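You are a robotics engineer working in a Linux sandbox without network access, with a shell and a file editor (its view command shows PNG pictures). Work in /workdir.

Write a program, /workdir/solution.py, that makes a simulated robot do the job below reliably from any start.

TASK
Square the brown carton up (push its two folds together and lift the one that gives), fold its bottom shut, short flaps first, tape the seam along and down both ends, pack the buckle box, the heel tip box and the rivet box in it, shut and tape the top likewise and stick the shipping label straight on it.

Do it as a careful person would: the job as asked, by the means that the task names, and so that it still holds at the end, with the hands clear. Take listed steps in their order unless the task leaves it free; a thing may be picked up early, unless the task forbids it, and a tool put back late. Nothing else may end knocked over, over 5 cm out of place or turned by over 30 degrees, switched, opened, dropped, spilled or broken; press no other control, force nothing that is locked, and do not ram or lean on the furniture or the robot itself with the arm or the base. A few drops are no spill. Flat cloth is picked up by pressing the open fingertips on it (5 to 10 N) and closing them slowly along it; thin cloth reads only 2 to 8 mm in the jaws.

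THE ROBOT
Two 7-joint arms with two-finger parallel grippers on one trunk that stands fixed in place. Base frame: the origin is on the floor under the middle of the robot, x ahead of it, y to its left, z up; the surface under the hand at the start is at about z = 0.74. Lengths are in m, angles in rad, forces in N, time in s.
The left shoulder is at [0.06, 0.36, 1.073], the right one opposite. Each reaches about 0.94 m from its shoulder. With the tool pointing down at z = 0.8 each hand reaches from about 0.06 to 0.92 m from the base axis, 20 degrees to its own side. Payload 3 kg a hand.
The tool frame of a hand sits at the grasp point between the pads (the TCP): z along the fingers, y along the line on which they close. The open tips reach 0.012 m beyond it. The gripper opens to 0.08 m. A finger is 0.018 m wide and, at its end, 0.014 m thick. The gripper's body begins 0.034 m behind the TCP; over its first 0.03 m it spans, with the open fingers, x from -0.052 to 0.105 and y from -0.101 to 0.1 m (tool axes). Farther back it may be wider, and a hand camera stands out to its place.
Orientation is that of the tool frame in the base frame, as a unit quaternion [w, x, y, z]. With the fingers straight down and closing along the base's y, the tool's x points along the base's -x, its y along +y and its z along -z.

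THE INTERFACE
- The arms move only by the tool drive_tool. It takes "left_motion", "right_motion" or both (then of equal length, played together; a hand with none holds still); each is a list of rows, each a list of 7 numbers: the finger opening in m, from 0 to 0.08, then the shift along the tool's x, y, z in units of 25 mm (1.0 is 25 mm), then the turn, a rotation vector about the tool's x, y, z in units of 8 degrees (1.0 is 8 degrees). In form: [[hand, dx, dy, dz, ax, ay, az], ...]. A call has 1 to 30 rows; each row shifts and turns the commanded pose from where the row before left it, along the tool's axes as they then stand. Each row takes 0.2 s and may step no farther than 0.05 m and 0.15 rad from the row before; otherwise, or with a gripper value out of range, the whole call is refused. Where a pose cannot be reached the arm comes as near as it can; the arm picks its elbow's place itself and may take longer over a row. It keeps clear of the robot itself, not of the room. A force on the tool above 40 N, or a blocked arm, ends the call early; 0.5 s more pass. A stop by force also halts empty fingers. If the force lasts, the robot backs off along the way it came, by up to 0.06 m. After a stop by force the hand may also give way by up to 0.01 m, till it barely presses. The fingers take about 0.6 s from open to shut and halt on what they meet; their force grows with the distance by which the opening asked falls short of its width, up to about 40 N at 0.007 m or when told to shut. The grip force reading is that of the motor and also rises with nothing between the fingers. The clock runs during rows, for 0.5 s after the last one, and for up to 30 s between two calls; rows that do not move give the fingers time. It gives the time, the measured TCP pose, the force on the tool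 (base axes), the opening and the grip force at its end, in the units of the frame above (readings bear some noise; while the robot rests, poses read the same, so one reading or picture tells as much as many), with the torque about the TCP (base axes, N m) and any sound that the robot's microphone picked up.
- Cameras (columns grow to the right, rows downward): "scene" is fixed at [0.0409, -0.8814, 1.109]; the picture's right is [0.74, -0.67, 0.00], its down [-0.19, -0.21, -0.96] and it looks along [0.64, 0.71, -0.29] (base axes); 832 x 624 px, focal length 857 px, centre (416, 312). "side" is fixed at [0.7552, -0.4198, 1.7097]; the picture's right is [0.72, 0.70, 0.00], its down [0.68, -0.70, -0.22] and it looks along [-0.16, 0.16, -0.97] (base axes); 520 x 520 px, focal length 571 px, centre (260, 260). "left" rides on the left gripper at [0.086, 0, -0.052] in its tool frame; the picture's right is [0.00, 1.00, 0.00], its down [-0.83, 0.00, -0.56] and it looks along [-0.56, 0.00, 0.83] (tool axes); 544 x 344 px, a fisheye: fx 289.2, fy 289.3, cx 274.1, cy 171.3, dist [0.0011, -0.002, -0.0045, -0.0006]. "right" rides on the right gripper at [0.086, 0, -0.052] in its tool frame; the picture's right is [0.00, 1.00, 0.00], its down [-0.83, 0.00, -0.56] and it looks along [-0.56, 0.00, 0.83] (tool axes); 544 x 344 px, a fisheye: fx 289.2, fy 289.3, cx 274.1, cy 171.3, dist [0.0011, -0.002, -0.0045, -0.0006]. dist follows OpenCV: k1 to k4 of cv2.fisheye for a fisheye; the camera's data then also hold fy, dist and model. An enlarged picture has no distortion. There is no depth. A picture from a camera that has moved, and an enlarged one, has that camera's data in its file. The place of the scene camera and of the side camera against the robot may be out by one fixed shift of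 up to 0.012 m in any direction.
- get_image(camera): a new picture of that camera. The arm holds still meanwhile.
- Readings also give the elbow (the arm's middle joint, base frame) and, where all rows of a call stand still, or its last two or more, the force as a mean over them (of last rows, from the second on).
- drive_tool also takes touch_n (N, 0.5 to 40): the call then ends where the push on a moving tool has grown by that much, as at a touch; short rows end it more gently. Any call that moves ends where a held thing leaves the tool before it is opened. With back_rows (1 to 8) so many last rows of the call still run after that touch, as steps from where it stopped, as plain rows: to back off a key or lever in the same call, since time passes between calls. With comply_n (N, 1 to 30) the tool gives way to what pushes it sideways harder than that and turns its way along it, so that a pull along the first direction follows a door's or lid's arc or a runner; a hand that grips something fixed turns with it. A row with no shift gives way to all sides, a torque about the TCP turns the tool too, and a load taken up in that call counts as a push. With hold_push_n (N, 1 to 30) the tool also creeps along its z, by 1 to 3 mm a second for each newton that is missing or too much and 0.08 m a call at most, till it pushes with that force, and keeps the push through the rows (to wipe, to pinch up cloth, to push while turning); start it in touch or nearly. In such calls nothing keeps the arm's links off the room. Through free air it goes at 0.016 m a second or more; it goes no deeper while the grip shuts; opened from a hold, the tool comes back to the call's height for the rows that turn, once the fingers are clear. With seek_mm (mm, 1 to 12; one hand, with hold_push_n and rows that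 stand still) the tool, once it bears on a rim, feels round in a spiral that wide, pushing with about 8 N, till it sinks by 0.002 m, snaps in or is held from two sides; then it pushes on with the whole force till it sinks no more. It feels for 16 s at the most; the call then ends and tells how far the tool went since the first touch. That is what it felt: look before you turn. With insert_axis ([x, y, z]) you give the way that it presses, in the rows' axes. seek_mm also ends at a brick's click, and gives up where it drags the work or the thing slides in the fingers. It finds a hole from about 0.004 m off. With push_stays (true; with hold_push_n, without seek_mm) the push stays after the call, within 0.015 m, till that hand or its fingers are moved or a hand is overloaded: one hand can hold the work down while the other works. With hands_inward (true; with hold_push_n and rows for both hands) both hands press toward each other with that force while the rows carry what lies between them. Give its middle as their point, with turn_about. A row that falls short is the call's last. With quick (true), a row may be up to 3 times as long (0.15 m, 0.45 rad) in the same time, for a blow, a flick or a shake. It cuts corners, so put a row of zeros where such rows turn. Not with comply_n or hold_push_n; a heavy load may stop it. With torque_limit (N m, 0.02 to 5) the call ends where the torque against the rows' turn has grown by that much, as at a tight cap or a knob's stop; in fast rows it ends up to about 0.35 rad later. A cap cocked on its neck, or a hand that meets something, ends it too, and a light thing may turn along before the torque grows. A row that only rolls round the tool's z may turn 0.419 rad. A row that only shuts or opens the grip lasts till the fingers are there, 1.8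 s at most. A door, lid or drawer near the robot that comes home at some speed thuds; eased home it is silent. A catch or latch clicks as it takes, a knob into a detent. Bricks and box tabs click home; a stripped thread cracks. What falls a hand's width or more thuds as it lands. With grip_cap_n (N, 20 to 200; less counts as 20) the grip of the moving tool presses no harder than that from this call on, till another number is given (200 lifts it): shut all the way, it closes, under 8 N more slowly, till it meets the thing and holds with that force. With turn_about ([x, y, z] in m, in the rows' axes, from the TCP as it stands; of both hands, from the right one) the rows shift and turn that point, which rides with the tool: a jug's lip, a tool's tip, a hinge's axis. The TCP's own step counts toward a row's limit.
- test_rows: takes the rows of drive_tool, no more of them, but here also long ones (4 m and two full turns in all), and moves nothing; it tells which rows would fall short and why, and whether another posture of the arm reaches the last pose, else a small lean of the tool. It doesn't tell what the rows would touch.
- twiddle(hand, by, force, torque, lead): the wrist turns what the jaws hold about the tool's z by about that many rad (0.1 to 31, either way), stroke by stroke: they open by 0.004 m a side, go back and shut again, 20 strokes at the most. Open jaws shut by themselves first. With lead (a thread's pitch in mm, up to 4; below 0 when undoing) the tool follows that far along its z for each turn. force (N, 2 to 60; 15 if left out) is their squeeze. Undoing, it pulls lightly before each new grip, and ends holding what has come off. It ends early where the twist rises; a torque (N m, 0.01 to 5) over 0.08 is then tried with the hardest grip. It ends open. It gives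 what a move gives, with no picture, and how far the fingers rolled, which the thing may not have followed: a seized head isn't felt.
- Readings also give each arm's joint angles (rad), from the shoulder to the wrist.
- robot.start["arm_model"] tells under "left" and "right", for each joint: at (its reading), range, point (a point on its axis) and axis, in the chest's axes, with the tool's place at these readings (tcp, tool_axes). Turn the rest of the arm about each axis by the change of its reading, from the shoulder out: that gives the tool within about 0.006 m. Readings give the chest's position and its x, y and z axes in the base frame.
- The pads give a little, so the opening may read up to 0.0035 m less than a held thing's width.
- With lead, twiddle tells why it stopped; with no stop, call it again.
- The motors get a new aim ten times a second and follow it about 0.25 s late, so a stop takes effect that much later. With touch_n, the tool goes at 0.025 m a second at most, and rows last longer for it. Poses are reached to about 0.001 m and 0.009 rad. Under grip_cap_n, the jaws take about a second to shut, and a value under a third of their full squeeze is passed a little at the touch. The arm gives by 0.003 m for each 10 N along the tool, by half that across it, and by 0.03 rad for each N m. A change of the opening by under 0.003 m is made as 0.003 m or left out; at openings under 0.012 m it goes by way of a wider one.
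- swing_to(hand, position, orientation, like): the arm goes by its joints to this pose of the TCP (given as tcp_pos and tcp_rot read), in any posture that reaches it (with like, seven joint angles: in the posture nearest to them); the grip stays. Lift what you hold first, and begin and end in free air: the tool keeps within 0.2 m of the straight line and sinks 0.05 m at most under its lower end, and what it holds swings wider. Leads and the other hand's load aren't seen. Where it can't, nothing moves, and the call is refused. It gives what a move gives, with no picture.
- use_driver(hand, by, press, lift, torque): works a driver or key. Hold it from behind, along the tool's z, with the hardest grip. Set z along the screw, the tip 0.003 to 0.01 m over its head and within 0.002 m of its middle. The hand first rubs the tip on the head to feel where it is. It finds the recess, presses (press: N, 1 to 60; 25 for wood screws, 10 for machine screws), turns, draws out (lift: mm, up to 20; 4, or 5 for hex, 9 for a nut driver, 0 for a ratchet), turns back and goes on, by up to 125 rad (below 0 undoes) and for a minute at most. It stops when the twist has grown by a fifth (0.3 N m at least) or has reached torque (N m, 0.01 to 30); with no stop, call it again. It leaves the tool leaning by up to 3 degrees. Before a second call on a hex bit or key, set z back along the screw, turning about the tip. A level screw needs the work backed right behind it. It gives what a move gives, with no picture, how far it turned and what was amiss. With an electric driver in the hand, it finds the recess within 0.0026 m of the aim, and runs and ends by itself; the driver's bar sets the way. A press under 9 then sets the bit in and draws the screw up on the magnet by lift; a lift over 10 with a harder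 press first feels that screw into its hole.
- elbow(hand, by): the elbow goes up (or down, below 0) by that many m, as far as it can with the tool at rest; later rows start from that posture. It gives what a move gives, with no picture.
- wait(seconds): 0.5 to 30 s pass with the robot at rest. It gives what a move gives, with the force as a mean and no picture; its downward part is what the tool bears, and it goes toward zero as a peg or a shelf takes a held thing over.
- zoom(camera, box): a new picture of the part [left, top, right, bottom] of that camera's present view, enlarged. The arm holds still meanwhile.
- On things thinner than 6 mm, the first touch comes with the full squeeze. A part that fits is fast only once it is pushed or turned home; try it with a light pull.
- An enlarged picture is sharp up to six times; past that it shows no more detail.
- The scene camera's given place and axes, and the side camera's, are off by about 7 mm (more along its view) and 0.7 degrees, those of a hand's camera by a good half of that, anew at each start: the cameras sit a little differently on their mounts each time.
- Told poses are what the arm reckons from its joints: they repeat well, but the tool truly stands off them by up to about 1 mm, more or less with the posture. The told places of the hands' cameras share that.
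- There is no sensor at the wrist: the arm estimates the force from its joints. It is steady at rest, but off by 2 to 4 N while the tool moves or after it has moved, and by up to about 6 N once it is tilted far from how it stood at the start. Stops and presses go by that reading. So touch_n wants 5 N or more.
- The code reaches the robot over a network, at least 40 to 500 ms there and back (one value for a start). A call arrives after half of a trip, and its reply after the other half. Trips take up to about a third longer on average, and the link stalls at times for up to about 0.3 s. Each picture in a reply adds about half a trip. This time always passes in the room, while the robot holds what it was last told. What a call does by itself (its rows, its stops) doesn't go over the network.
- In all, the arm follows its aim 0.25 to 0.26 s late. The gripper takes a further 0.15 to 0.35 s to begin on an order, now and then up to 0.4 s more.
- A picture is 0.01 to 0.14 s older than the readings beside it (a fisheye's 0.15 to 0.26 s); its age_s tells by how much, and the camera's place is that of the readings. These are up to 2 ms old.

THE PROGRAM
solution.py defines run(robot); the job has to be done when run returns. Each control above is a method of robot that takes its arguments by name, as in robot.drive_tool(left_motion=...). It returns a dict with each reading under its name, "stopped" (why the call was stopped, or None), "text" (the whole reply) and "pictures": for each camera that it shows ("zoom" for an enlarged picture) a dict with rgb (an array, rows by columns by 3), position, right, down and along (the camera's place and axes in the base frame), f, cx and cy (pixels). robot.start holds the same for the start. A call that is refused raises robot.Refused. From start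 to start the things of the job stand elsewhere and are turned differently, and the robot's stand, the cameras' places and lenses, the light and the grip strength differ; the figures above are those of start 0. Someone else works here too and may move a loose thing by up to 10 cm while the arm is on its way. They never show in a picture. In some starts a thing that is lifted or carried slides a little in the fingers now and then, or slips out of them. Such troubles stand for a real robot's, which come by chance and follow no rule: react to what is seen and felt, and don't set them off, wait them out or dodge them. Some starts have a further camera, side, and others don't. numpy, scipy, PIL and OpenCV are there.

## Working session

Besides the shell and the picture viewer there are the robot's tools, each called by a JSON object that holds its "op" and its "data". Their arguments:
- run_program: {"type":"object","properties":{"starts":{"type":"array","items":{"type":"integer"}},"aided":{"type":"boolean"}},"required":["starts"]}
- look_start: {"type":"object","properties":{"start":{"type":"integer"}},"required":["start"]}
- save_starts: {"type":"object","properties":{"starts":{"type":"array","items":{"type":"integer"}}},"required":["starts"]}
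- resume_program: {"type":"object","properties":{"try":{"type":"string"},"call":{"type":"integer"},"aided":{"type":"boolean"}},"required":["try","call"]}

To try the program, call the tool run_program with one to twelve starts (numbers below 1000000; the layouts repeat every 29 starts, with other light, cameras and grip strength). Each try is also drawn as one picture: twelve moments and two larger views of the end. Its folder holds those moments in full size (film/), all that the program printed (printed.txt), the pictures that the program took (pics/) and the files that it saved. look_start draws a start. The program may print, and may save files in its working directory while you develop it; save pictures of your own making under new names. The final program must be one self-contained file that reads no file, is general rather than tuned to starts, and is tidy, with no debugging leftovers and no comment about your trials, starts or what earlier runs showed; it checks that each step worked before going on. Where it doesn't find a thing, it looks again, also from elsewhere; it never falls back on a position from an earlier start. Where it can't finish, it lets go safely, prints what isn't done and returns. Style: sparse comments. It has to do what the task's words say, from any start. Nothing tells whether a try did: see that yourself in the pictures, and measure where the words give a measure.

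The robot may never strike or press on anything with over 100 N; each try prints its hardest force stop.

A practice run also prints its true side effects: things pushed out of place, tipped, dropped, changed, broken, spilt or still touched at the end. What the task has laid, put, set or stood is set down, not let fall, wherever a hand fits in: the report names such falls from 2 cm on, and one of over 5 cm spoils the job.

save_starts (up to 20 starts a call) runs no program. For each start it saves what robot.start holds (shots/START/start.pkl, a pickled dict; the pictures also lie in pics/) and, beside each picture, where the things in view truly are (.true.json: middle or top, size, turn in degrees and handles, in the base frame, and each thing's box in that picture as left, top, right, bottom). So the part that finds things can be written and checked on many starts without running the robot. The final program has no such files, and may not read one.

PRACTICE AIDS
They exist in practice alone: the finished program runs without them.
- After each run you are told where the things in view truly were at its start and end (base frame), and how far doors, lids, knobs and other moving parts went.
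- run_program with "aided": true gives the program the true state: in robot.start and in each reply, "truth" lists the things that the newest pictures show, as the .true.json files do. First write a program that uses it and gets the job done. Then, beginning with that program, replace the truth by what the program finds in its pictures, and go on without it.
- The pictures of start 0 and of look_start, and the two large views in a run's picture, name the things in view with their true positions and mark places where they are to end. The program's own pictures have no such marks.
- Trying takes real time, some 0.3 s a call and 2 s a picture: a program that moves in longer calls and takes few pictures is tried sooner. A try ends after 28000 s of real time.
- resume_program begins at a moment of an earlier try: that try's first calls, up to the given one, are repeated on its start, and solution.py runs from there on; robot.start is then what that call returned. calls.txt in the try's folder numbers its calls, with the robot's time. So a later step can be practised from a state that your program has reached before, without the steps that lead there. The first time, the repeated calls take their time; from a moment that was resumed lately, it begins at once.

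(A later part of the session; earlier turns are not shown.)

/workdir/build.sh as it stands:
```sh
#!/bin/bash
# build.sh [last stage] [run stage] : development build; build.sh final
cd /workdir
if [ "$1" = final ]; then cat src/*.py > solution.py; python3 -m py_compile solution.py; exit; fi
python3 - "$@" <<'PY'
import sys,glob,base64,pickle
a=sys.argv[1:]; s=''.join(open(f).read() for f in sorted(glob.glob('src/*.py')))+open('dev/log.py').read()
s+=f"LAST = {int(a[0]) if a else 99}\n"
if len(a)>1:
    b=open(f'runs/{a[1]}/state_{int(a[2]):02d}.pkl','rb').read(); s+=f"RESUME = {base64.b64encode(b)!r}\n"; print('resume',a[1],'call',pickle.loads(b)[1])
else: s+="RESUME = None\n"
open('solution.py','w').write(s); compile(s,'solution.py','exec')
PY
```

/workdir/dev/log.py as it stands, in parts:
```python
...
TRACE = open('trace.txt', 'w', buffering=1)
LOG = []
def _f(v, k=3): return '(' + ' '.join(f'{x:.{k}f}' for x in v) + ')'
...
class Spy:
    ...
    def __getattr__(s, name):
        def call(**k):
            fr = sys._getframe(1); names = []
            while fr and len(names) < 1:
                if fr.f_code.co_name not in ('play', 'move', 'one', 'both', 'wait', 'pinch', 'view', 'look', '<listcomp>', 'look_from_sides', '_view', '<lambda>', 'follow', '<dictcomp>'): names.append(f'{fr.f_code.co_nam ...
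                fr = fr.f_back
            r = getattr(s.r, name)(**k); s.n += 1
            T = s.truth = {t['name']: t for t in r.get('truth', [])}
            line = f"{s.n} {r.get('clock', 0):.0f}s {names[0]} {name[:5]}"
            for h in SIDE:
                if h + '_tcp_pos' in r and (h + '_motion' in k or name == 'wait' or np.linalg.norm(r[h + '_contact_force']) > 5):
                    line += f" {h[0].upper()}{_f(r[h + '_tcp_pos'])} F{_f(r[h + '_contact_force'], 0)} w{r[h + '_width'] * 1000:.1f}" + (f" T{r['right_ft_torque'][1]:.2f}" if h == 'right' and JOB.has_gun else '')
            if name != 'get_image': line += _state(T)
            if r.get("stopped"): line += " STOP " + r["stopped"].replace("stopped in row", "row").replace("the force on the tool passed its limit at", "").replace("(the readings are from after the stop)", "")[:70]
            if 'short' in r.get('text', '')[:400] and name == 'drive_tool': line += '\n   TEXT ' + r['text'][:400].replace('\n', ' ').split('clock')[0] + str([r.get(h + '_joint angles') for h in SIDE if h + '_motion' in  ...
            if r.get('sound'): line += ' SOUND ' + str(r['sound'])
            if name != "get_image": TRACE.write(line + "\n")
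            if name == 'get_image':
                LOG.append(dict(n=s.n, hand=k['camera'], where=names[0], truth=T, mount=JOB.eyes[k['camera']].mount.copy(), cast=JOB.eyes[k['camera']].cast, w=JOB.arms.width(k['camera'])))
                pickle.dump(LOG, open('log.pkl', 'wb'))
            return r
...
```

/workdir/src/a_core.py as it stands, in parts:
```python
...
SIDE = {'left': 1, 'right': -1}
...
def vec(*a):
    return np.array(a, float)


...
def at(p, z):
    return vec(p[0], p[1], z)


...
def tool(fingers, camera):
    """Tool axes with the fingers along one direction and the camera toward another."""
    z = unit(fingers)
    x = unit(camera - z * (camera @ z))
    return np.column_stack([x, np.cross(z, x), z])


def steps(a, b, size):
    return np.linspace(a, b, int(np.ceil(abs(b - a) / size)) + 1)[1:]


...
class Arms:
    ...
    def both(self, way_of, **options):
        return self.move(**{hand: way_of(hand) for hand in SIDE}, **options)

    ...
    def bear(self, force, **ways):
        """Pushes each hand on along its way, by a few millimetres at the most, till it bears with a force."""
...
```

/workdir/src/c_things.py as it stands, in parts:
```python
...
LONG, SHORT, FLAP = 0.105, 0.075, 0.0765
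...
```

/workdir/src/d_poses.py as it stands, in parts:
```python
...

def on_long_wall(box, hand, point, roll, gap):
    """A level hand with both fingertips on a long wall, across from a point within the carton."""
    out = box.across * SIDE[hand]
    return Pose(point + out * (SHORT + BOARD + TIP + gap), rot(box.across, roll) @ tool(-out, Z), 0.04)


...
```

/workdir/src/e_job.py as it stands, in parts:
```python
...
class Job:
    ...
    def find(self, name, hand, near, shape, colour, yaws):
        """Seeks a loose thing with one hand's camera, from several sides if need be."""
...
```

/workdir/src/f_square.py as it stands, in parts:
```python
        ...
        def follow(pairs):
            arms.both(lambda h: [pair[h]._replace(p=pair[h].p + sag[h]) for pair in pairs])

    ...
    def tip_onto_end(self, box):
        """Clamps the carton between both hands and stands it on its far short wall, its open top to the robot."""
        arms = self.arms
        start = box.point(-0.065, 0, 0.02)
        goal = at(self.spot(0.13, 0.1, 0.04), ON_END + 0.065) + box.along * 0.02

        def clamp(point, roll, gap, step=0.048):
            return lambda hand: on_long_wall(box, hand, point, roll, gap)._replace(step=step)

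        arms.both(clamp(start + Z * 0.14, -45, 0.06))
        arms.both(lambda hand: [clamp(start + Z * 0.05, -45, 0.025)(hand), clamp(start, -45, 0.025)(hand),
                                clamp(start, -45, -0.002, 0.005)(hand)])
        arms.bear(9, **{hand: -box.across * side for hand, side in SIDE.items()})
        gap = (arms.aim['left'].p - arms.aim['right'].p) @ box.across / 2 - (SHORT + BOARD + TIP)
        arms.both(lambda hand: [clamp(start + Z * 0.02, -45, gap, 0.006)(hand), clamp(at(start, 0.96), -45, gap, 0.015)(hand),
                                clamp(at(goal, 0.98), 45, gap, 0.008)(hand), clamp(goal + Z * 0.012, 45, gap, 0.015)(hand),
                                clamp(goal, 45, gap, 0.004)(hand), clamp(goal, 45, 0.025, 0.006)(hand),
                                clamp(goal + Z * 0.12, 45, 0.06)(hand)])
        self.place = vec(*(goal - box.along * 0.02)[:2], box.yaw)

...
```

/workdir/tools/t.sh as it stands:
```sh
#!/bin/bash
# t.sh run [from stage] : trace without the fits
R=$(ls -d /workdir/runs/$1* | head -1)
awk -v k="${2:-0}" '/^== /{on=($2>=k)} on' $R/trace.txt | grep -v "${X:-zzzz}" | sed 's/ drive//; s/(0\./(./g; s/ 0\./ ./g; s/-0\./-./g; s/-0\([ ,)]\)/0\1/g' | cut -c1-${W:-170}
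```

```bash
cd /workdir && python3 - <<'E'
import re
f='src/f_square.py'; s=open(f).read()
old=s[s.index("        arms.both(lambda hand: [clamp(start + Z * 0.02, -45, gap"):s.index("        self.place = vec(*(goal - box.along")]
new='''        rolling = [(at(start + (goal - start) * f, 0.96 + 0.02 * f), 90 * f - 45, gap, 0.01) for f in np.linspace(0, 1, 5)]
        follow((start + Z * 0.02, -45, gap, 0.006), *rolling, (goal + Z * 0.012, 45, gap, 0.015), (goal, 45, gap, 0.004),
               (goal, 45, 0.025, 0.006), (goal + Z * 0.1, 45, 0.06), *((goal + Z * 0.12, roll, 0.06) for roll in steps(45, -45, 25)))
'''
s=s.replace(old,new)
old=s[s.index("        def clamp(point, roll, gap, step=0.048):"):s.index("        arms.bear(9, **{hand: -box.across")]
new='''        def follow(*clamps):
            arms.both(lambda hand: [on_long_wall(box, hand, *clamp) for clamp in clamps])

        follow((start + Z * 0.14, -45, 0.06), (start + Z * 0.05, -45, 0.025), (start, -45, 0.025), (start, -45, -0.002, 0.005))
'''
s=s.replace(old,new)
open(f,'w').write(s)
f='src/d_poses.py'; s=open(f).read()
s=s.replace("def on_long_wall(box, hand, point, roll, gap):","def on_long_wall(box, hand, point, roll, gap, step=0.048):").replace("@ tool(-out, Z), 0.04)","@ tool(-out, Z), 0.04, step)")
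open(f,'w').write(s)
f='dev/log.py'; s=open(f).read()
s=s.replace("if 'short' in r.get('text', '')[:400] and name == 'drive_tool': line += '\\n   TEXT ' + r['text'][:400].replace('\\n', ' ').split('clock')[0] + str([r.get(h + '_joint angles') for h in SIDE if h + '_motion' in k])",
"""for t in r.get('text', '').split('\\n'):
                if 'out of reach' in t or 'fell short' in t: line += '\\n   SHORT ' + t[:6] + t[t.find(':'):][:150] + str([r.get(h + '_joint angles') for h in SIDE if h in t[:6]])
            if 'left_joint angles' in r: JOINTS.write(f"{s.n} {names[0]} " + ' '.join(_f(r[h + '_joint angles'], 2) for h in SIDE) + '\\n')""")
s=s.replace("LOG = []","JOINTS = open('joints.txt', 'w', buffering=1)\nLOG = []")
open(f,'w').write(s)
E
./build.sh 6 052_start7 5
```

```text
resume 052_start7 call 158
```

{"op": "resume_program", "data": {"try": "052_start7", "call": 158, "aided": true}}

```text
start 7: the program ran to its end; ended at 450 s after 77 calls; force stops 0; side effects: none; picture: runs/054_start7/film.png
truly, at the start (base frame, m): brown carton middle [0.536, -0.047, 0.742], turned -70.0 degrees; buckle box middle [0.615, 0.273, 0.766], turned -90.0 degrees; brown carton inside top [0.496, -0.062, 0.818], turned -70.0 degrees; heel tip box middle [0.527, 0.274, 0.767], turned -90.0 degrees; rivet box middle [0.443, 0.274, 0.764], turned -90.0 degrees; shipping label middle [0.705, 0.144, 0.815], turned -83.0 degrees; brown carton back wall middle [0.587, -0.188, 0.751], turned to 178.0 degrees (shut 90.0, open 0.0); brown carton right wall middle [0.597, -0.217, 0.744], turned to 2.0 degrees (shut 90.0, open 0.0); brown carton back top flap middle [0.668, -0.159, 0.751], turned to 0.0 degrees (shut 90.0, open 0.0); brown carton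 back bottom flap middle [0.506, -0.218, 0.751], turned to 0.0 degrees (shut 90.0, open 0.0); brown carton right top flap middle [0.675, -0.188, 0.744], turned to -0.0 degrees (shut 90.0, open 0.0); brown carton right bottom flap middle [0.52, -0.245, 0.744], turned to -0.0 degrees (shut 90.0, open 0.0); brown carton front top flap middle [0.617, -0.018, 0.742], turned to 0.0 degrees (shut 90.0, open 0.0); brown carton left wall middle [0.526, -0.019, 0.748], turned to 2.0 degrees (shut 90.0, open 0.0); brown carton front bottom flap middle [0.455, -0.077, 0.742], turned to 0.0 degrees (shut 90.0, open 0.0); order board middle [0.53, 0.284, 0.744], turned 180.0 degrees
truly, at the end (base frame, m): brown carton middle [0.603, -0.168, 0.79], turned -90.0 degrees; buckle box middle [0.529, -0.168, 0.762], turned 0.0 degrees; brown carton inside top [0.526, -0.168, 0.748], turned -90.0 degrees; heel tip box middle [0.528, -0.113, 0.766], turned 0.0 degrees; rivet box middle [0.527, -0.223, 0.763], turned 0.0 degrees; shipping label middle [0.705, 0.144, 0.815], turned -83.0 degrees; brown carton front top flap middle [0.603, -0.168, 0.876], turned to 0.7 degrees (shut 90.0, open 0.0); brown carton back top flap middle [0.45, -0.169, 0.876], turned to 1.0 degrees (shut 90.0, open 0.0); brown carton left top flap middle [0.526, -0.061, 0.872], turned to -1.4 degrees (shut 90.0, open 0.0); brown carton right top flap middle [0.526, -0.276, 0.872], turned to -1.5 degrees (shut 90.0, open 0.0); brown carton back wall middle [0.45, -0.169, 0.79], turned to 90.3 degrees (shut 90.0, open 0.0); brown carton left wall middle [0.526, -0.062, 0.79], turned to 89.7 degrees (shut 90.0, open 0.0); brown carton right wall middle [0.526, -0.275, 0.79], turned to 89.7 degrees (shut 90.0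, open 0.0); brown carton front bottom flap middle [0.565, -0.168, 0.742], turned to 90.1 degrees (shut 90.0, open 0.0); brown carton back bottom flap middle [0.488, -0.169, 0.742], turned to 90.1 degrees (shut 90.0, open 0.0); brown carton left bottom flap middle [0.526, -0.1, 0.746], turned to 89.8 degrees (shut 90.0, open 0.0)
truly, parts that move: brown carton back wall turns from 90 (shut) to 0 (open) degrees: 178 at the start, 89.8 to 178 on the way, 90.3 at the end; brown carton right wall turns from 90 (shut) to 0 (open) degrees: 2 at the start, 2 to 90.2 on the way, 89.7 at the end; brown carton back top flap turns from 90 (shut) to 0 (open) degrees: 0 at the start, 0 to 1.5 on the way, 1 at the end; brown carton back bottom flap turns from 90 (shut) to 0 (open) degrees: 0 at the start, -0.4 to 90.3 on the way, 90.1 at the end; brown carton right top flap turns from 90 (shut) to 0 (open) degrees: -0 at the start, -1.5 to 0.1 on the way, -1.5 at the end; brown carton right bottom flap turns from 90 (shut) to 0 (open) degrees: -0 at the start, -0 to 111.9 on the way, 89.8 at the end; brown carton front top flap turns from 90 (shut) to 0 (open) degrees: 0 at the start, -0.2 to 1.5 on the way, 0.7 at the end; brown carton left wall turns from 90 (shut) to 0 (open) degrees: 2 at the start, 2 to 90.2 on the way, 89.7 at the end
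```

```bash
cd /workdir && X='rise:' W=150 tools/t.sh 054 5; cat runs/054_start7/printed.txt | head
```

```text
== 5 turn_over after call 158
159 317s find_carton:1048 L(.525 -.040 1.119) F(-1 -1 -1) w79.7 R(.526 -.306 1.120) F(0 2 0) w80.0 C(.574 -.249 .864) y1 t90 w90 B:90,90,90,90 T:0,,1,
   fit fit_carton (.5726 -.1731) (.1 90.1 81.3 82.5 82.1 82.6) m0.91
162 324s tip_onto_end:1012 L(.508 -.082 .885) F(1 9 2) w39.7 R(.508 -.263 .886) F(2 -6 2) w40.0 C(.574 -.249 .864) y0 t90 w90 B:90,90,90,90 T:0,,1,1
163 324s bear:215 L(.508 -.082 .885) F(1 10 3) w39.7 R(.508 -.263 .886) F(2 -6 2) w40.0 C(.574 -.249 .864) y0 t90 w90 B:90,90,90,90 T:0,,1,1
164 331s tip_onto_end:1016 L(.545 -.075 .915) F(-1 2 1) w39.7 R(.545 -.262 .915) F(1 2 1) w40.0 C(.522 -.245 .848) y90 t90 w90 B:90,90,90,90 T:0,0,1,1
165 335s tip_onto_end:1016 L(.545 -.018 1.035) F(0 1 1) w39.7 R(.546 -.320 1.036) F(0 0 0) w40.0 C(.522 -.245 .848) y90 t90 w90 B:90,90,90,90 T:0,,1,1
166 340s stand_upright:1021 L(.461 .008 1.098) F(0 1 -2) w79.7 R(.461 -.347 1.100) F(0 0 -1) w80.0 C(.522 -.245 .848) y90 t90 w90 B:90,90,90,90 T:0,0,
   fit stand_upright (.5228 -.1693) (-.3) m0.88
169 345s upend:977 L(.387 -.018 1.087) F(4 -1 3) w39.7 R(.470 -.570 1.083) F(0 2 -1) w80.0 C(.522 -.245 .848) y90 t90 w90 B:90,90,90,90 T:0,0,1,1
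170 349s upend:978 L(.428 -.168 .957) F(4 -3 2) w39.7 C(.522 -.245 .848) y90 t90 w90 B:90,90,90,90 T:0,0,1,1
171 351s upend:979 L(.427 -.168 .957) F(4 -3 2) w3.5 C(.520 -.245 .849) y162 t90 w90 B:90,90,90,90 T:1,0,1,1
172 352s upend:979 L(.427 -.168 .957) F(4 -3 2) w3.5 C(.520 -.245 .849) y162 t90 w90 B:90,90,90,90 T:1,0,1,1
173 358s upend:982 L(.526 -.062 .900) F(0 1 -1) w3.5 C(.604 -.164 .798) y-90 t90 w90 B:90,90,90,90 T:-4,0,1,1
174 360s upend:986 L(.525 -.062 .886) F(0 0 -1) w3.5 C(.603 -.169 .791) y-90 t90 w90 B:90,90,90,90 T:0,0,1,1
175 361s upend:987 L(.525 -.062 .886) F(0 0 0) w30.4 C(.603 -.169 .790) y-90 t90 w90 B:90,90,90,90 T:0,0,1,1
== 6 pack after call 175
177 365s find_carton:1048 L(.477 -.037 1.045) F(0 1 -1) w80.0 R(.478 -.301 1.046) F(0 -1 -1) w80.0 C(.603 -.169 .790) y-90 t90 w90 B:90,90,90,90 T:0,0
   fit fit_carton (.5272 -.1697) (89.6 90.2 1.4 .4 2.2 .8) m0.89
180 367s put_in:1244 R(.470 -.570 1.082) F(0 0 -1) w80.0 C(.603 -.169 .790) y-90 t90 w90 B:90,,90,90 T:0,0,1,1
181 370s find:782 L(.455 .291 1.003) F(-2 0 -1) w80.0 C(.603 -.169 .790) y-90 t90 w90 B:,,, T:0,0,,
   fit find (.6149 .2724) (89.4) m0.60
183 373s pick:794 L(.614 .274 .912) F(1 1 -1) w80.0 C(.603 -.169 .790) y-90 t90 w90 B:,,, T:0,0,,
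   fit pick (.6147 .2718) (89.5) m0.99
185 374s pick:799 L(.615 .273 .812) F(-2 0 -2) w80.0 C(.603 -.169 .790) y-90 t90 w90 B:90,,, T:0,0,,
186 376s pick:800 L(.615 .273 .783) F(1 1 -1) w80.0 C(.603 -.169 .790) y-90 t90 w90 B:90,,, T:0,0,,
187 378s pick:800 L(.615 .273 .783) F(0 0 -1) w51.2 C(.603 -.169 .790) y-90 t90 w90 B:90,,, T:0,0,,
188 379s pick:800 L(.615 .273 .783) F(0 0 -1) w51.2 C(.603 -.169 .790) y-90 t90 w90 B:90,,, T:0,0,,
189 381s pick:802 L(.614 .273 .813) F(-1 0 -4) w51.2 C(.603 -.169 .790) y-90 t90 w90 B:90,,, T:0,0,,
190 382s put_in:1247 L(.614 .273 .992) F(-1 1 -4) w51.2 C(.603 -.169 .790) y-90 t90 w90 B:,,, T:0,0,,
191 387s put_in:1250 L(.528 -.169 .989) F(0 1 -4) w51.2 C(.603 -.169 .790) y-90 t90 w90 B:90,,90,90 T:0,0,1,1
   fit fit_carton (.5273 -.1678) (89.6 90.3 -.0 .9 1.4 -.2) m0.96
193 389s put_in:1252 L(.528 -.168 .888) F(-1 0 -3) w51.2 C(.603 -.169 .790) y-90 t90 w90 B:90,,90,90 T:0,0,1,1
194 391s put_in:1253 L(.528 -.169 .888) F(0 1 -3) w59.2 C(.603 -.169 .790) y-90 t90 w90 B:,90,90,90 T:0,0,1,1
195 393s put_in:1254 L(.528 -.169 .987) F(0 0 -1) w59.2 C(.603 -.169 .790) y-90 t90 w90 B:90,,90,90 T:0,0,1,1
196 394s pack:1260 L(.527 -.169 1.016) F(-2 2 0) w80.0 C(.603 -.169 .790) y-90 t90 w90 B:,90,90,90 T:0,0,1,1
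198 395s put_in:1244 R(.470 -.569 1.082) F(0 -1 -2) w80.0 C(.603 -.169 .790) y-90 t90 w90 B:,90,90,90 T:0,0,1,1
199 398s find:782 L(.454 .290 1.002) F(-1 0 -2) w80.0 C(.603 -.169 .790) y-90 t90 w90 B:,,, T:0,0,,
   fit find (.5445 .2740) (89.5) m0.53
201 400s find:782 L(.460 .353 1.045) F(-1 -1 -3) w80.0 C(.603 -.169 .790) y-90 t90 w90 B:,,, T:,0,,
   fit find (.5271 .2741) (89.5) m0.64
203 402s pick:794 L(.526 .274 .913) F(-1 1 -1) w80.0 C(.603 -.169 .790) y-90 t90 w90 B:90,,, T:0,0,,
   fit pick (.5267 .2724) (89.6) m0.99
205 404s pick:799 L(.526 .273 .814) F(0 0 -1) w80.0 C(.603 -.169 .790) y-90 t90 w90 B:90,,, T:0,0,,
206 406s pick:800 L(.526 .273 .785) F(1 0 0) w80.0 C(.603 -.169 .790) y-90 t90 w90 B:90,,, T:0,0,,
207 408s pick:800 L(.527 .273 .785) F(0 0 1) w47.0 C(.603 -.169 .790) y-90 t90 w90 B:90,,, T:0,0,,
208 409s pick:800 L(.527 .273 .785) F(0 0 0) w47.0 C(.603 -.169 .790) y-90 t90 w90 B:90,,, T:0,0,,
209 410s pick:802 L(.526 .273 .815) F(-1 1 -4) w47.0 C(.603 -.169 .790) y-90 t90 w90 B:90,,, T:0,0,,
210 412s put_in:1247 L(.526 .273 .992) F(0 0 -3) w47.0 C(.603 -.169 .790) y-90 t90 w90 B:90,,, T:0,0,,
211 416s put_in:1250 L(.528 -.113 .988) F(-1 0 -3) w47.0 C(.603 -.169 .790) y-90 t90 w90 B:90,,90,90 T:0,0,1,1
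   fit fit_carton (.5273 -.1695) (89.7 90.0 1.4 -.6 1.5 1.3) m0.86
213 418s put_in:1252 L(.528 -.113 .889) F(-1 0 -1) w47.0 C(.603 -.169 .790) y-90 t90 w90 B:90,90,90,90 T:0,0,1,1
214 419s put_in:1253 L(.528 -.113 .889) F(0 0 0) w55.0 C(.603 -.168 .790) y-90 t90 w90 B:90,90,90,90 T:-2,0,1,1
215 421s put_in:1254 L(.529 -.113 .987) F(-2 0 -2) w55.0 C(.603 -.168 .790) y-90 t90 w90 B:90,,90,90 T:-1,0,1,1
216 423s pack:1260 L(.527 -.169 1.017) F(-2 0 -1) w80.0 C(.603 -.168 .790) y-90 t90 w90 B:,90,90,90 T:-1,0,1,1
218 423s put_in:1244 R(.470 -.569 1.082) F(-2 0 0) w80.0 C(.603 -.168 .790) y-90 t90 w90 B:,90,90,90 T:-1,0,1,1
219 426s find:782 L(.455 .290 1.002) F(-2 -1 -1) w80.0 C(.603 -.168 .790) y-90 t90 w90 B:,,, T:-1,0,,
   fit find (.4433 .2743) (89.7) m0.78
221 430s pick:794 L(.443 .275 .908) F(-1 1 0) w80.0 C(.603 -.168 .790) y-90 t90 w90 B:90,,, T:-1,0,,1
   fit pick (.4424 .2729) (89.6) m0.95
223 431s pick:799 L(.443 .273 .809) F(-1 -1 -1) w74.9 C(.603 -.168 .790) y-90 t90 w90 B:90,,, T:-1,0,,
224 433s pick:800 L(.443 .274 .778) F(-1 1 0) w74.9 C(.603 -.168 .790) y-90 t90 w90 B:90,,, T:-1,0,,
225 435s pick:800 L(.443 .273 .778) F(0 1 0) w44.5 C(.603 -.168 .790) y-90 t90 w90 B:90,,, T:-1,0,,
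226 436s pick:800 L(.443 .273 .778) F(-1 1 1) w44.5 C(.603 -.168 .790) y-90 t90 w90 B:90,,, T:-1,0,,
227 437s pick:802 L(.442 .274 .808) F(-1 1 -4) w44.5 C(.603 -.168 .790) y-90 t90 w90 B:90,,, T:-1,0,,
228 439s put_in:1247 L(.442 .274 .991) F(0 1 -3) w44.5 C(.603 -.168 .790) y-90 t90 w90 B:,,, T:-1,0,,
229 443s put_in:1250 L(.528 -.225 .988) F(-1 2 -4) w44.5 C(.603 -.168 .790) y-90 t90 w90 B:,90,90,90 T:-1,0,1,1
   fit fit_carton (.5279 -.1693) (89.7 90.3 .3 -2.4 1.6 .5) m0.98
231 445s put_in:1252 L(.528 -.225 .888) F(0 1 -2) w44.5 C(.603 -.168 .790) y-90 t90 w90 B:90,90,90,90 T:-1,0,1,1
232 447s put_in:1253 L(.528 -.225 .888) F(-1 2 0) w52.5 C(.603 -.168 .790) y-90 t90 w90 B:90,90,90,90 T:-1,-2,1,1
233 448s put_in:1254 L(.528 -.225 .988) F(-1 1 -1) w52.5 C(.603 -.168 .790) y-90 t90 w90 B:,90,90,90 T:-1,-2,1,1
234 450s pack:1260 L(.527 -.168 1.017) F(-2 2 -2) w80.0 C(.603 -.168 .790) y-90 t90 w90 B:90,,90,90 T:-1,-2,1,1
== 7 fold_flaps after call 235
```

View /workdir/runs/054_start7/film.png

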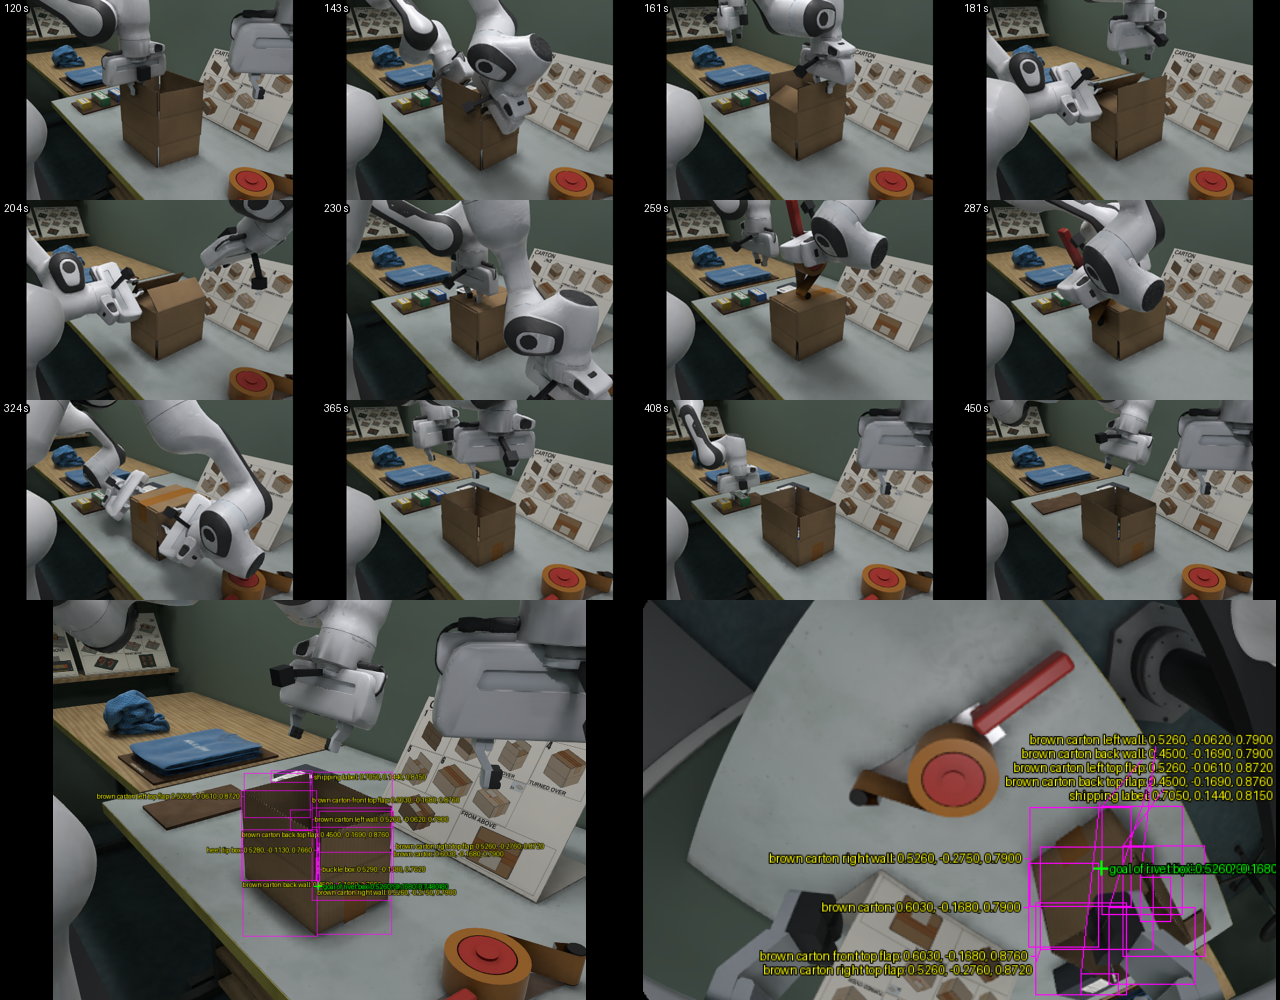

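```bash
cd /workdir; ./build.sh 99 054_start7 7
```

```text
resume 054_start7 call 235
```

{"op": "resume_program", "data": {"try": "054_start7", "call": 235, "aided": true}}

```text
start 7: the program ran to its end; ended at 688 s after 118 calls; force stops 0; side effects: none; picture: runs/055_start7/film.png
truly, at the start (base frame, m): brown carton middle [0.536, -0.047, 0.742], turned -70.0 degrees; buckle box middle [0.615, 0.273, 0.766], turned -90.0 degrees; brown carton inside top [0.496, -0.062, 0.818], turned -70.0 degrees; heel tip box middle [0.527, 0.274, 0.767], turned -90.0 degrees; rivet box middle [0.443, 0.274, 0.764], turned -90.0 degrees; shipping label middle [0.705, 0.144, 0.815], turned -83.0 degrees; brown carton back wall middle [0.587, -0.188, 0.751], turned to 178.0 degrees (shut 90.0, open 0.0); brown carton right wall middle [0.597, -0.217, 0.744], turned to 2.0 degrees (shut 90.0, open 0.0); brown carton back top flap middle [0.668, -0.159, 0.751], turned to 0.0 degrees (shut 90.0, open 0.0); brown carton back bottom flap middle [0.506, -0.218, 0.751], turned to 0.0 degrees (shut 90.0, open 0.0); brown carton right top flap middle [0.675, -0.188, 0.744], turned to -0.0 degrees (shut 90.0, open 0.0); brown carton right bottom flap middle [0.52, -0.245, 0.744], turned to -0.0 degrees (shut 90.0, open 0.0); brown carton front top flap middle [0.617, -0.018, 0.742], turned to 0.0 degrees (shut 90.0, open 0.0); brown carton left wall middle [0.526, -0.019, 0.748], turned to 2.0 degrees (shut 90.0, open 0.0); brown carton front bottom flap middle [0.455, -0.077, 0.742], turned to 0.0 degrees (shut 90.0, open 0.0); order board middle [0.53, 0.284, 0.744], turned 180.0 degrees
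truly, at the end (base frame, m): brown carton middle [0.574, -0.244, 0.79], turned -179.0 degrees; buckle box middle [0.572, -0.168, 0.761], turned -89.0 degrees; heel tip box middle [0.628, -0.167, 0.766], turned -89.0 degrees; shipping label middle [0.573, -0.129, 0.84], turned -89.0 degrees; brown carton back top flap middle [0.571, -0.128, 0.838], turned to 90.3 degrees (shut 90.0, open 0.0); brown carton front top flap middle [0.573, -0.205, 0.838], turned to 90.2 degrees (shut 90.0, open 0.0); brown carton right top flap middle [0.503, -0.168, 0.834], turned to 89.9 degrees (shut 90.0, open 0.0); brown carton back wall middle [0.57, -0.09, 0.79], turned to 90.3 degrees (shut 90.0, open 0.0); brown carton left top flap middle [0.641, -0.166, 0.834], turned to 89.9 degrees (shut 90.0, open 0.0); brown carton right wall middle [0.465, -0.169, 0.79], turned to 89.7 degrees (shut 90.0, open 0.0); brown carton back bottom flap middle [0.571, -0.128, 0.742], turned to 90.0 degrees (shut 90.0, open 0.0); brown carton front bottom flap middle [0.573, -0.205, 0.742], turned to 90.0 degrees (shut 90.0, open 0.0); brown carton left wall middle [0.679, -0.165, 0.79], turned to 89.7 degrees (shut 90.0, open 0.0); brown carton right bottom flap middle [0.503, -0.168, 0.745], turned to 89.7 degrees (shut 90.0, open 0.0); red tape gun middle [0.523, -0.498, 0.769], turned -4.0 degrees; brown carton left bottom flap middle [0.641, -0.166, 0.745], turned to 89.7 degrees (shut 90.0, open 0.0)
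truly, parts that move: brown carton back wall turns from 90 (shut) to 0 (open) degrees: 178 at the start, 90.3 to 178 on the way, 90.3 at the end; brown carton right wall turns from 90 (shut) to 0 (open) degrees: 2 at the start, 2 to 89.7 on the way, 89.7 at the end; brown carton back top flap turns from 90 (shut) to 0 (open) degrees: 0 at the start, -0.4 to 90.3 on the way, 90.3 at the end; brown carton back bottom flap turns from 90 (shut) to 0 (open) degrees: 0 at the start, 0 to 90.3 on the way, 90 at the end; brown carton right top flap turns from 90 (shut) to 0 (open) degrees: -0 at the start, -1.6 to 108.7 on the way, 89.9 at the end; brown carton right bottom flap turns from 90 (shut) to 0 (open) degrees: -0 at the start, -0 to 90 on the way, 89.7 at the end; brown carton front top flap turns from 90 (shut) to 0 (open) degrees: 0 at the start, -0.3 to 90.3 on the way, 90.2 at the end; brown carton left wall turns from 90 (shut) to 0 (open) degrees: 2 at the start, 2 to 89.7 on the way, 89.7 at the end
```

```bash
cd /workdir && X='rise:\|pick:\|put_gun\|find_carton' W=125 tools/t.sh 055 7 | sed 's/ t90 w90 B:[0-9,]*//'; cat runs/055_start7/printed.txt | head
```

```text
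== 7 fold_flaps after call 235
   fit fit_carton (.5264 -.1697) (89.6 90.2 1.2 -.3 1.0 -.9) m0.88
239 456s fold_short_flaps:1085 L(.503 -.027 .892) F(-1 2 -2) w0.0 R(.500 -.311 .891) F(1 1 3) w0.0 C(.603 -.169 .790) y-90 t9
240 463s fold_short_flaps:1086 L(.503 -.107 .840) F(1 3 5) w0.0 R(.502 -.231 .839) F(2 0 6) w0.0 C(.603 -.169 .790) y-91 t90 
241 471s fold_short_flaps:1088 wait L(.503 -.107 .840) F(1 3 5) w0.0 R(.502 -.231 .839) F(1 0 6) w0.0 C(.603 -.169 .790) y-91
242 475s fold_short_flaps:1089 L(.503 -.094 .883) F(0 2 -1) w0.0 R(.501 -.243 .884) F(1 1 1) w0.0 C(.603 -.169 .790) y-91 t90
243 476s fold_short_flaps:1090 L(.503 .005 .962) F(-1 1 0) w0.0 R(.500 -.344 .962) F(1 0 1) w0.0 C(.603 -.169 .790) y-91 t90 
   fit fit_carton (.5262 -.1702) (89.5 90.2 .9 63.3 1.1 63.8) m0.93
247 482s turn_carton:1060 L(.469 .161 1.082) F(0 0 -1) w80.0 R(.604 -.172 .983) F(0 1 0) w30.7 C(.603 -.169 .790) y-91 t90 w9
248 484s turn_carton:1061 R(.603 -.170 .893) F(-1 -2 2) w30.7 C(.603 -.169 .790) y-91 T:64,64,1,1
249 485s turn_carton:1062 R(.603 -.170 .894) F(0 -2 2) w3.2 C(.603 -.170 .790) y-91 T:64,64,0,1
250 486s turn_carton:1062 R(.603 -.170 .894) F(-1 -2 2) w3.2 C(.603 -.170 .790) y-91 T:64,64,0,1
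251 490s turn_carton:1069 R(.571 -.245 .894) F(-4 1 -3) w3.2 C(.572 -.245 .790) y-180 T:64,64,0,1
252 491s turn_carton:1070 R(.572 -.245 .895) F(-2 1 1) w30.4 C(.572 -.246 .790) y-180 T:64,64,0,1
   fit fit_carton (.5719 -.1692) (.1 90.1 -.4 63.7 1.2 47.8) m0.96
257 500s fold_long_flaps:1103 L(.434 -.092 .895) F(5 -2 3) w29.8 R(.572 -.208 .977) F(-2 -1 0) w80.0 C(.572 -.246 .790) y-180
258 503s fold_long_flaps:1105 L(.435 -.092 .895) F(5 -2 2) w29.8 R(.573 -.208 .849) F(-1 0 5) w80.0 C(.572 -.246 .790) y-180 
259 504s fold_long_flaps:1106 L(.475 -.092 .895) F(2 -4 2) w29.8 C(.572 -.246 .790) y-180 T:89,89,0,1
260 505s fold_long_flaps:1107 L(.475 -.092 .896) F(3 -4 1) w3.2 C(.572 -.246 .790) y-180 T:90,89,0,-0
261 506s fold_long_flaps:1107 L(.475 -.092 .896) F(3 -5 2) w3.2 C(.572 -.246 .790) y-180 T:90,89,0,-0
262 509s fold_long_flaps:1109 L(.475 -.128 .883) F(5 -4 6) w3.5 C(.572 -.245 .790) y-180 T:90,90,0,38
263 510s fold_long_flaps:1110 L(.475 -.128 .883) F(5 -3 5) w3.2 R(.573 -.208 .978) F(0 0 -1) w80.0 C(.572 -.245 .790) y180 t9
264 512s fold_long_flaps:1111 L(.475 -.143 .861) F(5 -2 4) w3.2 C(.571 -.244 .790) y180 T:88,88,0,66
265 519s fold_long_flaps:1113 L(.475 -.142 .861) F(5 1 3) w3.2 R(.573 -.213 .886) F(-1 -4 9) w40.0 C(.573 -.242 .790) y-180 t
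266 522s fold_long_flaps:1113 L(.475 -.142 .861) F(5 1 3) w3.2 R(.573 -.200 .860) F(-1 -4 7) w40.0 C(.573 -.242 .790) y-180 t
267 525s fold_long_flaps:1116 wait L(.475 -.142 .861) F(5 1 3) w3.2 R(.573 -.200 .860) F(-1 -4 7) w40.0 C(.573 -.242 .790) y-
268 528s fold_long_flaps:1117 L(.475 -.143 .861) F(6 0 3) w3.2 R(.572 -.222 .892) F(1 0 0) w40.0 C(.573 -.242 .790) y-180 t90
269 529s fold_long_flaps:1118 L(.475 -.143 .861) F(6 0 3) w3.2 R(.573 -.372 .992) F(0 1 0) w40.0 C(.573 -.242 .790) y-180 t90
270 532s fold_long_flaps:1119 L(.475 -.128 .883) F(6 -2 3) w25.3 C(.573 -.244 .790) y-180 T:87,86,45,38
271 534s fold_long_flaps:1120 L(.465 -.153 .914) F(6 -2 3) w25.3 C(.573 -.244 .790) y-180 T:87,86,45,38
272 535s fold_long_flaps:1121 L(.465 -.153 1.014) F(6 -2 1) w25.3 C(.573 -.244 .790) y-180 T:87,86,45,38
   fit fit_carton (.5723 -.1670) (.2 90.1 44.7 82.2 38.4 71.3) m0.98
== 8 tape_shut after call 275
   fit fit_carton (.5722 -.1675) (.3 90.0 44.4 81.1 38.2 70.6) m0.98
279 545s hold_shut:1146 L(.512 -.167 1.006) F(-1 1 -2) w80.0 R(.471 -.496 1.083) F(-2 0 1) w80.0 C(.573 -.244 .790) y-180 t90
280 548s hold_shut:1147 L(.513 -.168 .853) F(-1 0 9) w34.9 C(.573 -.245 .790) y-179 T:90,90,89,89
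281 549s bear:215 L(.513 -.168 .852) F(-2 0 10) w34.9 C(.573 -.245 .790) y-179 T:90,90,90,90
282 550s bear:215 L(.513 -.168 .852) F(-2 0 11) w34.9 C(.573 -.245 .790) y-179 T:90,90,90,90
283 552s find:782 L(.513 -.168 .852) F(-2 0 11) w34.9 R(.454 -.488 1.003) F(-2 -1 1) w80.0 C(.573 -.245 .790) y-179 t90 w90 B
   fit find (.5257 -.4993) (-4.4) m0.94
   fit pick (.5282 -.4996) (-4.6) m0.95
293 570s tape_seam:1176 L(.513 -.168 .852) F(-3 0 11) w34.9 R(.746 -.167 .977) F(3 1 -3) w22.1 T0.58 C(.573 -.245 .790) y-179
294 571s roll_onto_wall:1162 L(.513 -.168 .852) F(-3 0 11) w34.9 R(.727 -.166 .979) F(6 0 -4) w22.1 T-.27 C(.573 -.245 .790) 
295 572s roll_onto_wall:1162 L(.513 -.168 .852) F(-3 0 11) w34.9 R(.726 -.167 .979) F(7 -1 -4) w22.1 T-.44 C(.573 -.245 .790)
296 576s tape_seam:1180 L(.513 -.168 .852) F(-2 0 11) w34.9 R(.720 -.166 1.032) F(2 -1 -1) w22.1 T0.53 C(.573 -.245 .790) y-1
297 578s tape_seam:1185 L(.513 -.168 .852) F(-2 -1 11) w34.9 R(.687 -.166 1.026) F(3 1 6) w22.1 T0.94 C(.573 -.245 .790) y-17
298 580s tape_seam:1186 L(.511 .033 .926) F(-1 0 1) w32.3 R(.687 -.166 1.026) F(0 0 7) w22.1 T0.96 C(.573 -.245 .790) y-179 t
299 586s tape_seam:1187 R(.538 -.167 1.038) F(3 -1 6) w22.1 T0.44 C(.573 -.245 .790) y-179 T:90,90,90,90
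300 593s tape_seam:1187 R(.396 -.168 1.009) F(3 1 7) w21.8 T-.18 C(.573 -.245 .790) y-179 T:90,90,90,90
301 595s tape_seam:1187 R(.365 -.168 .996) F(3 -1 3) w21.8 T-.20 C(.573 -.245 .790) y-179 T:90,90,90,90
302 600s tape_seam:1189 L(.627 -.117 .855) F(2 0 4) w50.6 R(.365 -.168 .996) F(-2 2 6) w21.8 T-.29 C(.573 -.245 .790) y-179 t
303 600s bear:215 L(.627 -.117 .855) F(-1 3 9) w50.6 R(.365 -.168 .996) F(-2 2 5) w21.8 T-.30 C(.573 -.245 .790) y-179 t90 w9
304 601s bear:215 L(.627 -.117 .855) F(-1 3 11) w50.6 R(.365 -.168 .996) F(-2 2 4) w21.8 T-.30 C(.573 -.245 .790) y-179 t90 w
305 604s tape_seam:1191 L(.627 -.117 .855) F(-1 3 11) w50.6 R(.333 -.168 .982) F(1 2 -1) w22.1 T0.63 C(.573 -.245 .790) y-179
306 605s roll_onto_wall:1162 L(.627 -.117 .855) F(-1 3 11) w50.6 R(.339 -.168 .986) F(-3 0 -3) w22.1 T1.02 C(.573 -.245 .790)
307 606s roll_onto_wall:1162 L(.627 -.117 .855) F(-1 3 11) w50.6 R(.342 -.168 .985) F(-5 1 -4) w22.1 T1.40 C(.574 -.245 .790)
308 612s tape_seam:1195 L(.628 -.117 .854) F(2 2 10) w50.6 R(.395 -.167 .971) F(-11 -1 3) w22.1 T1.58 C(.574 -.245 .790) y-17
309 613s tape_seam:1195 L(.628 -.117 .854) F(2 1 10) w50.6 R(.398 -.168 .972) F(-11 -3 6) w22.4 T1.48 C(.575 -.245 .790) y-17
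310 617s tape_seam:1197 L(.628 -.117 .854) F(2 1 10) w50.6 R(.374 -.317 .986) F(0 -1 -3) w22.1 T0.66 C(.575 -.245 .790) y-179
311 619s tape_seam:1199 L(.626 .003 .959) F(-2 2 -3) w50.2 C(.575 -.245 .790) y-179 T:90,90,90,90
312 621s tape_seam:1200 R(.465 -.417 1.052) F(0 0 -4) w22.1 T0.63 C(.575 -.245 .790) y-179 T:90,90,90,90
   fit fit_carton (.5736 -.1688) (.8 90.4 83.5 82.4 82.4 82.5) m0.98
321 637s tape_shut:1209 L(.459 -.047 .960) F(0 0 1) w80.0 R(.459 -.290 .961) F(-1 -1 1) w80.0 C(.575 -.245 .790) y-179 t90 w9
324 640s tape_shut:1210 L(.632 -.066 .970) F(-2 1 -1) w80.0 R(.633 -.271 .969) F(-2 -1 3) w80.0 C(.575 -.245 .790) y-179 t90 
== 9 stick_label after call 326
327 643s stick_label:1304 R(.471 -.499 1.083) F(0 1 0) w80.0 C(.575 -.245 .790) y-179 T:90,,90,90
329 648s find_label:1269 L(.664 .139 .943) F(0 0 -1) w80.0 C(.575 -.245 .790) y-179 T:90,,90,90
   fit find_label (.7064 .1438) (6.4) m0.98
331 653s take_label:1278 L(.662 .140 .824) F(2 -1 0) w29.8 C(.575 -.245 .790) y-179 T:90,,,90
332 655s take_label:1280 L(.663 .140 .828) F(2 0 9) w2.9 C(.575 -.245 .790) y-179 T:90,,,90
333 656s take_label:1280 L(.663 .140 .828) F(2 0 8) w2.9 C(.575 -.245 .790) y-179 T:90,,,90
334 660s take_label:1281 L(.613 .134 .974) F(2 -2 1) w0.0 C(.575 -.245 .790) y-179 T:90,,90,90
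   fit fit_carton (.5735 -.1687) (.6 90.6 82.5 83.2 82.1 82.7) m0.98
337 668s lay_label:1293 L(.536 -.130 .878) F(3 -1 0) w0.0 C(.575 -.244 .790) y-179 T:90,90,90,90
338 670s lay_label:1293 L(.534 -.129 .868) F(3 1 5) w0.0 C(.574 -.244 .790) y-179 T:90,90,90,90
339 671s lay_label:1294 L(.534 -.129 .869) F(2 -1 1) w12.2 C(.574 -.244 .790) y-179 T:90,90,90,90
340 674s lay_label:1295 L(.483 -.129 .935) F(2 0 0) w12.2 C(.574 -.244 .790) y-179 T:90,90,90,90
341 676s lay_label:1299 L(.574 -.130 .855) F(-1 2 2) w25.0 C(.574 -.244 .790) y-179 T:90,90,90,90
342 677s bear:215 L(.574 -.130 .855) F(1 1 7) w25.0 C(.574 -.244 .790) y-179 T:90,90,90,90
343 678s bear:215 L(.574 -.130 .855) F(-2 4 9) w25.0 C(.574 -.244 .790) y-179 T:90,90,90,90
344 679s lay_label:1301 L(.573 -.129 .882) F(-1 2 -1) w25.0 C(.574 -.244 .790) y-179 T:90,90,90,90
345 681s lay_label:1299 L(.574 -.129 .855) F(-1 0 0) w60.2 C(.574 -.244 .790) y-179 T:90,90,90,90
346 682s bear:215 L(.574 -.129 .855) F(-2 1 6) w60.2 C(.574 -.244 .790) y-179 T:90,90,90,90
347 683s bear:215 L(.574 -.129 .855) F(-2 2 7) w60.2 C(.574 -.244 .790) y-179 T:90,90,90,90
348 684s bear:215 L(.574 -.129 .855) F(-3 3 9) w60.2 C(.574 -.244 .790) y-179 T:90,90,90,90
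349 685s lay_label:1301 L(.574 -.129 .882) F(0 2 0) w60.2 C(.574 -.244 .790) y-179 T:90,90,90,90
   fit fit_carton (.5722 -.1683) (.9 90.6 83.7 82.6 81.9 82.3) m0.99
```

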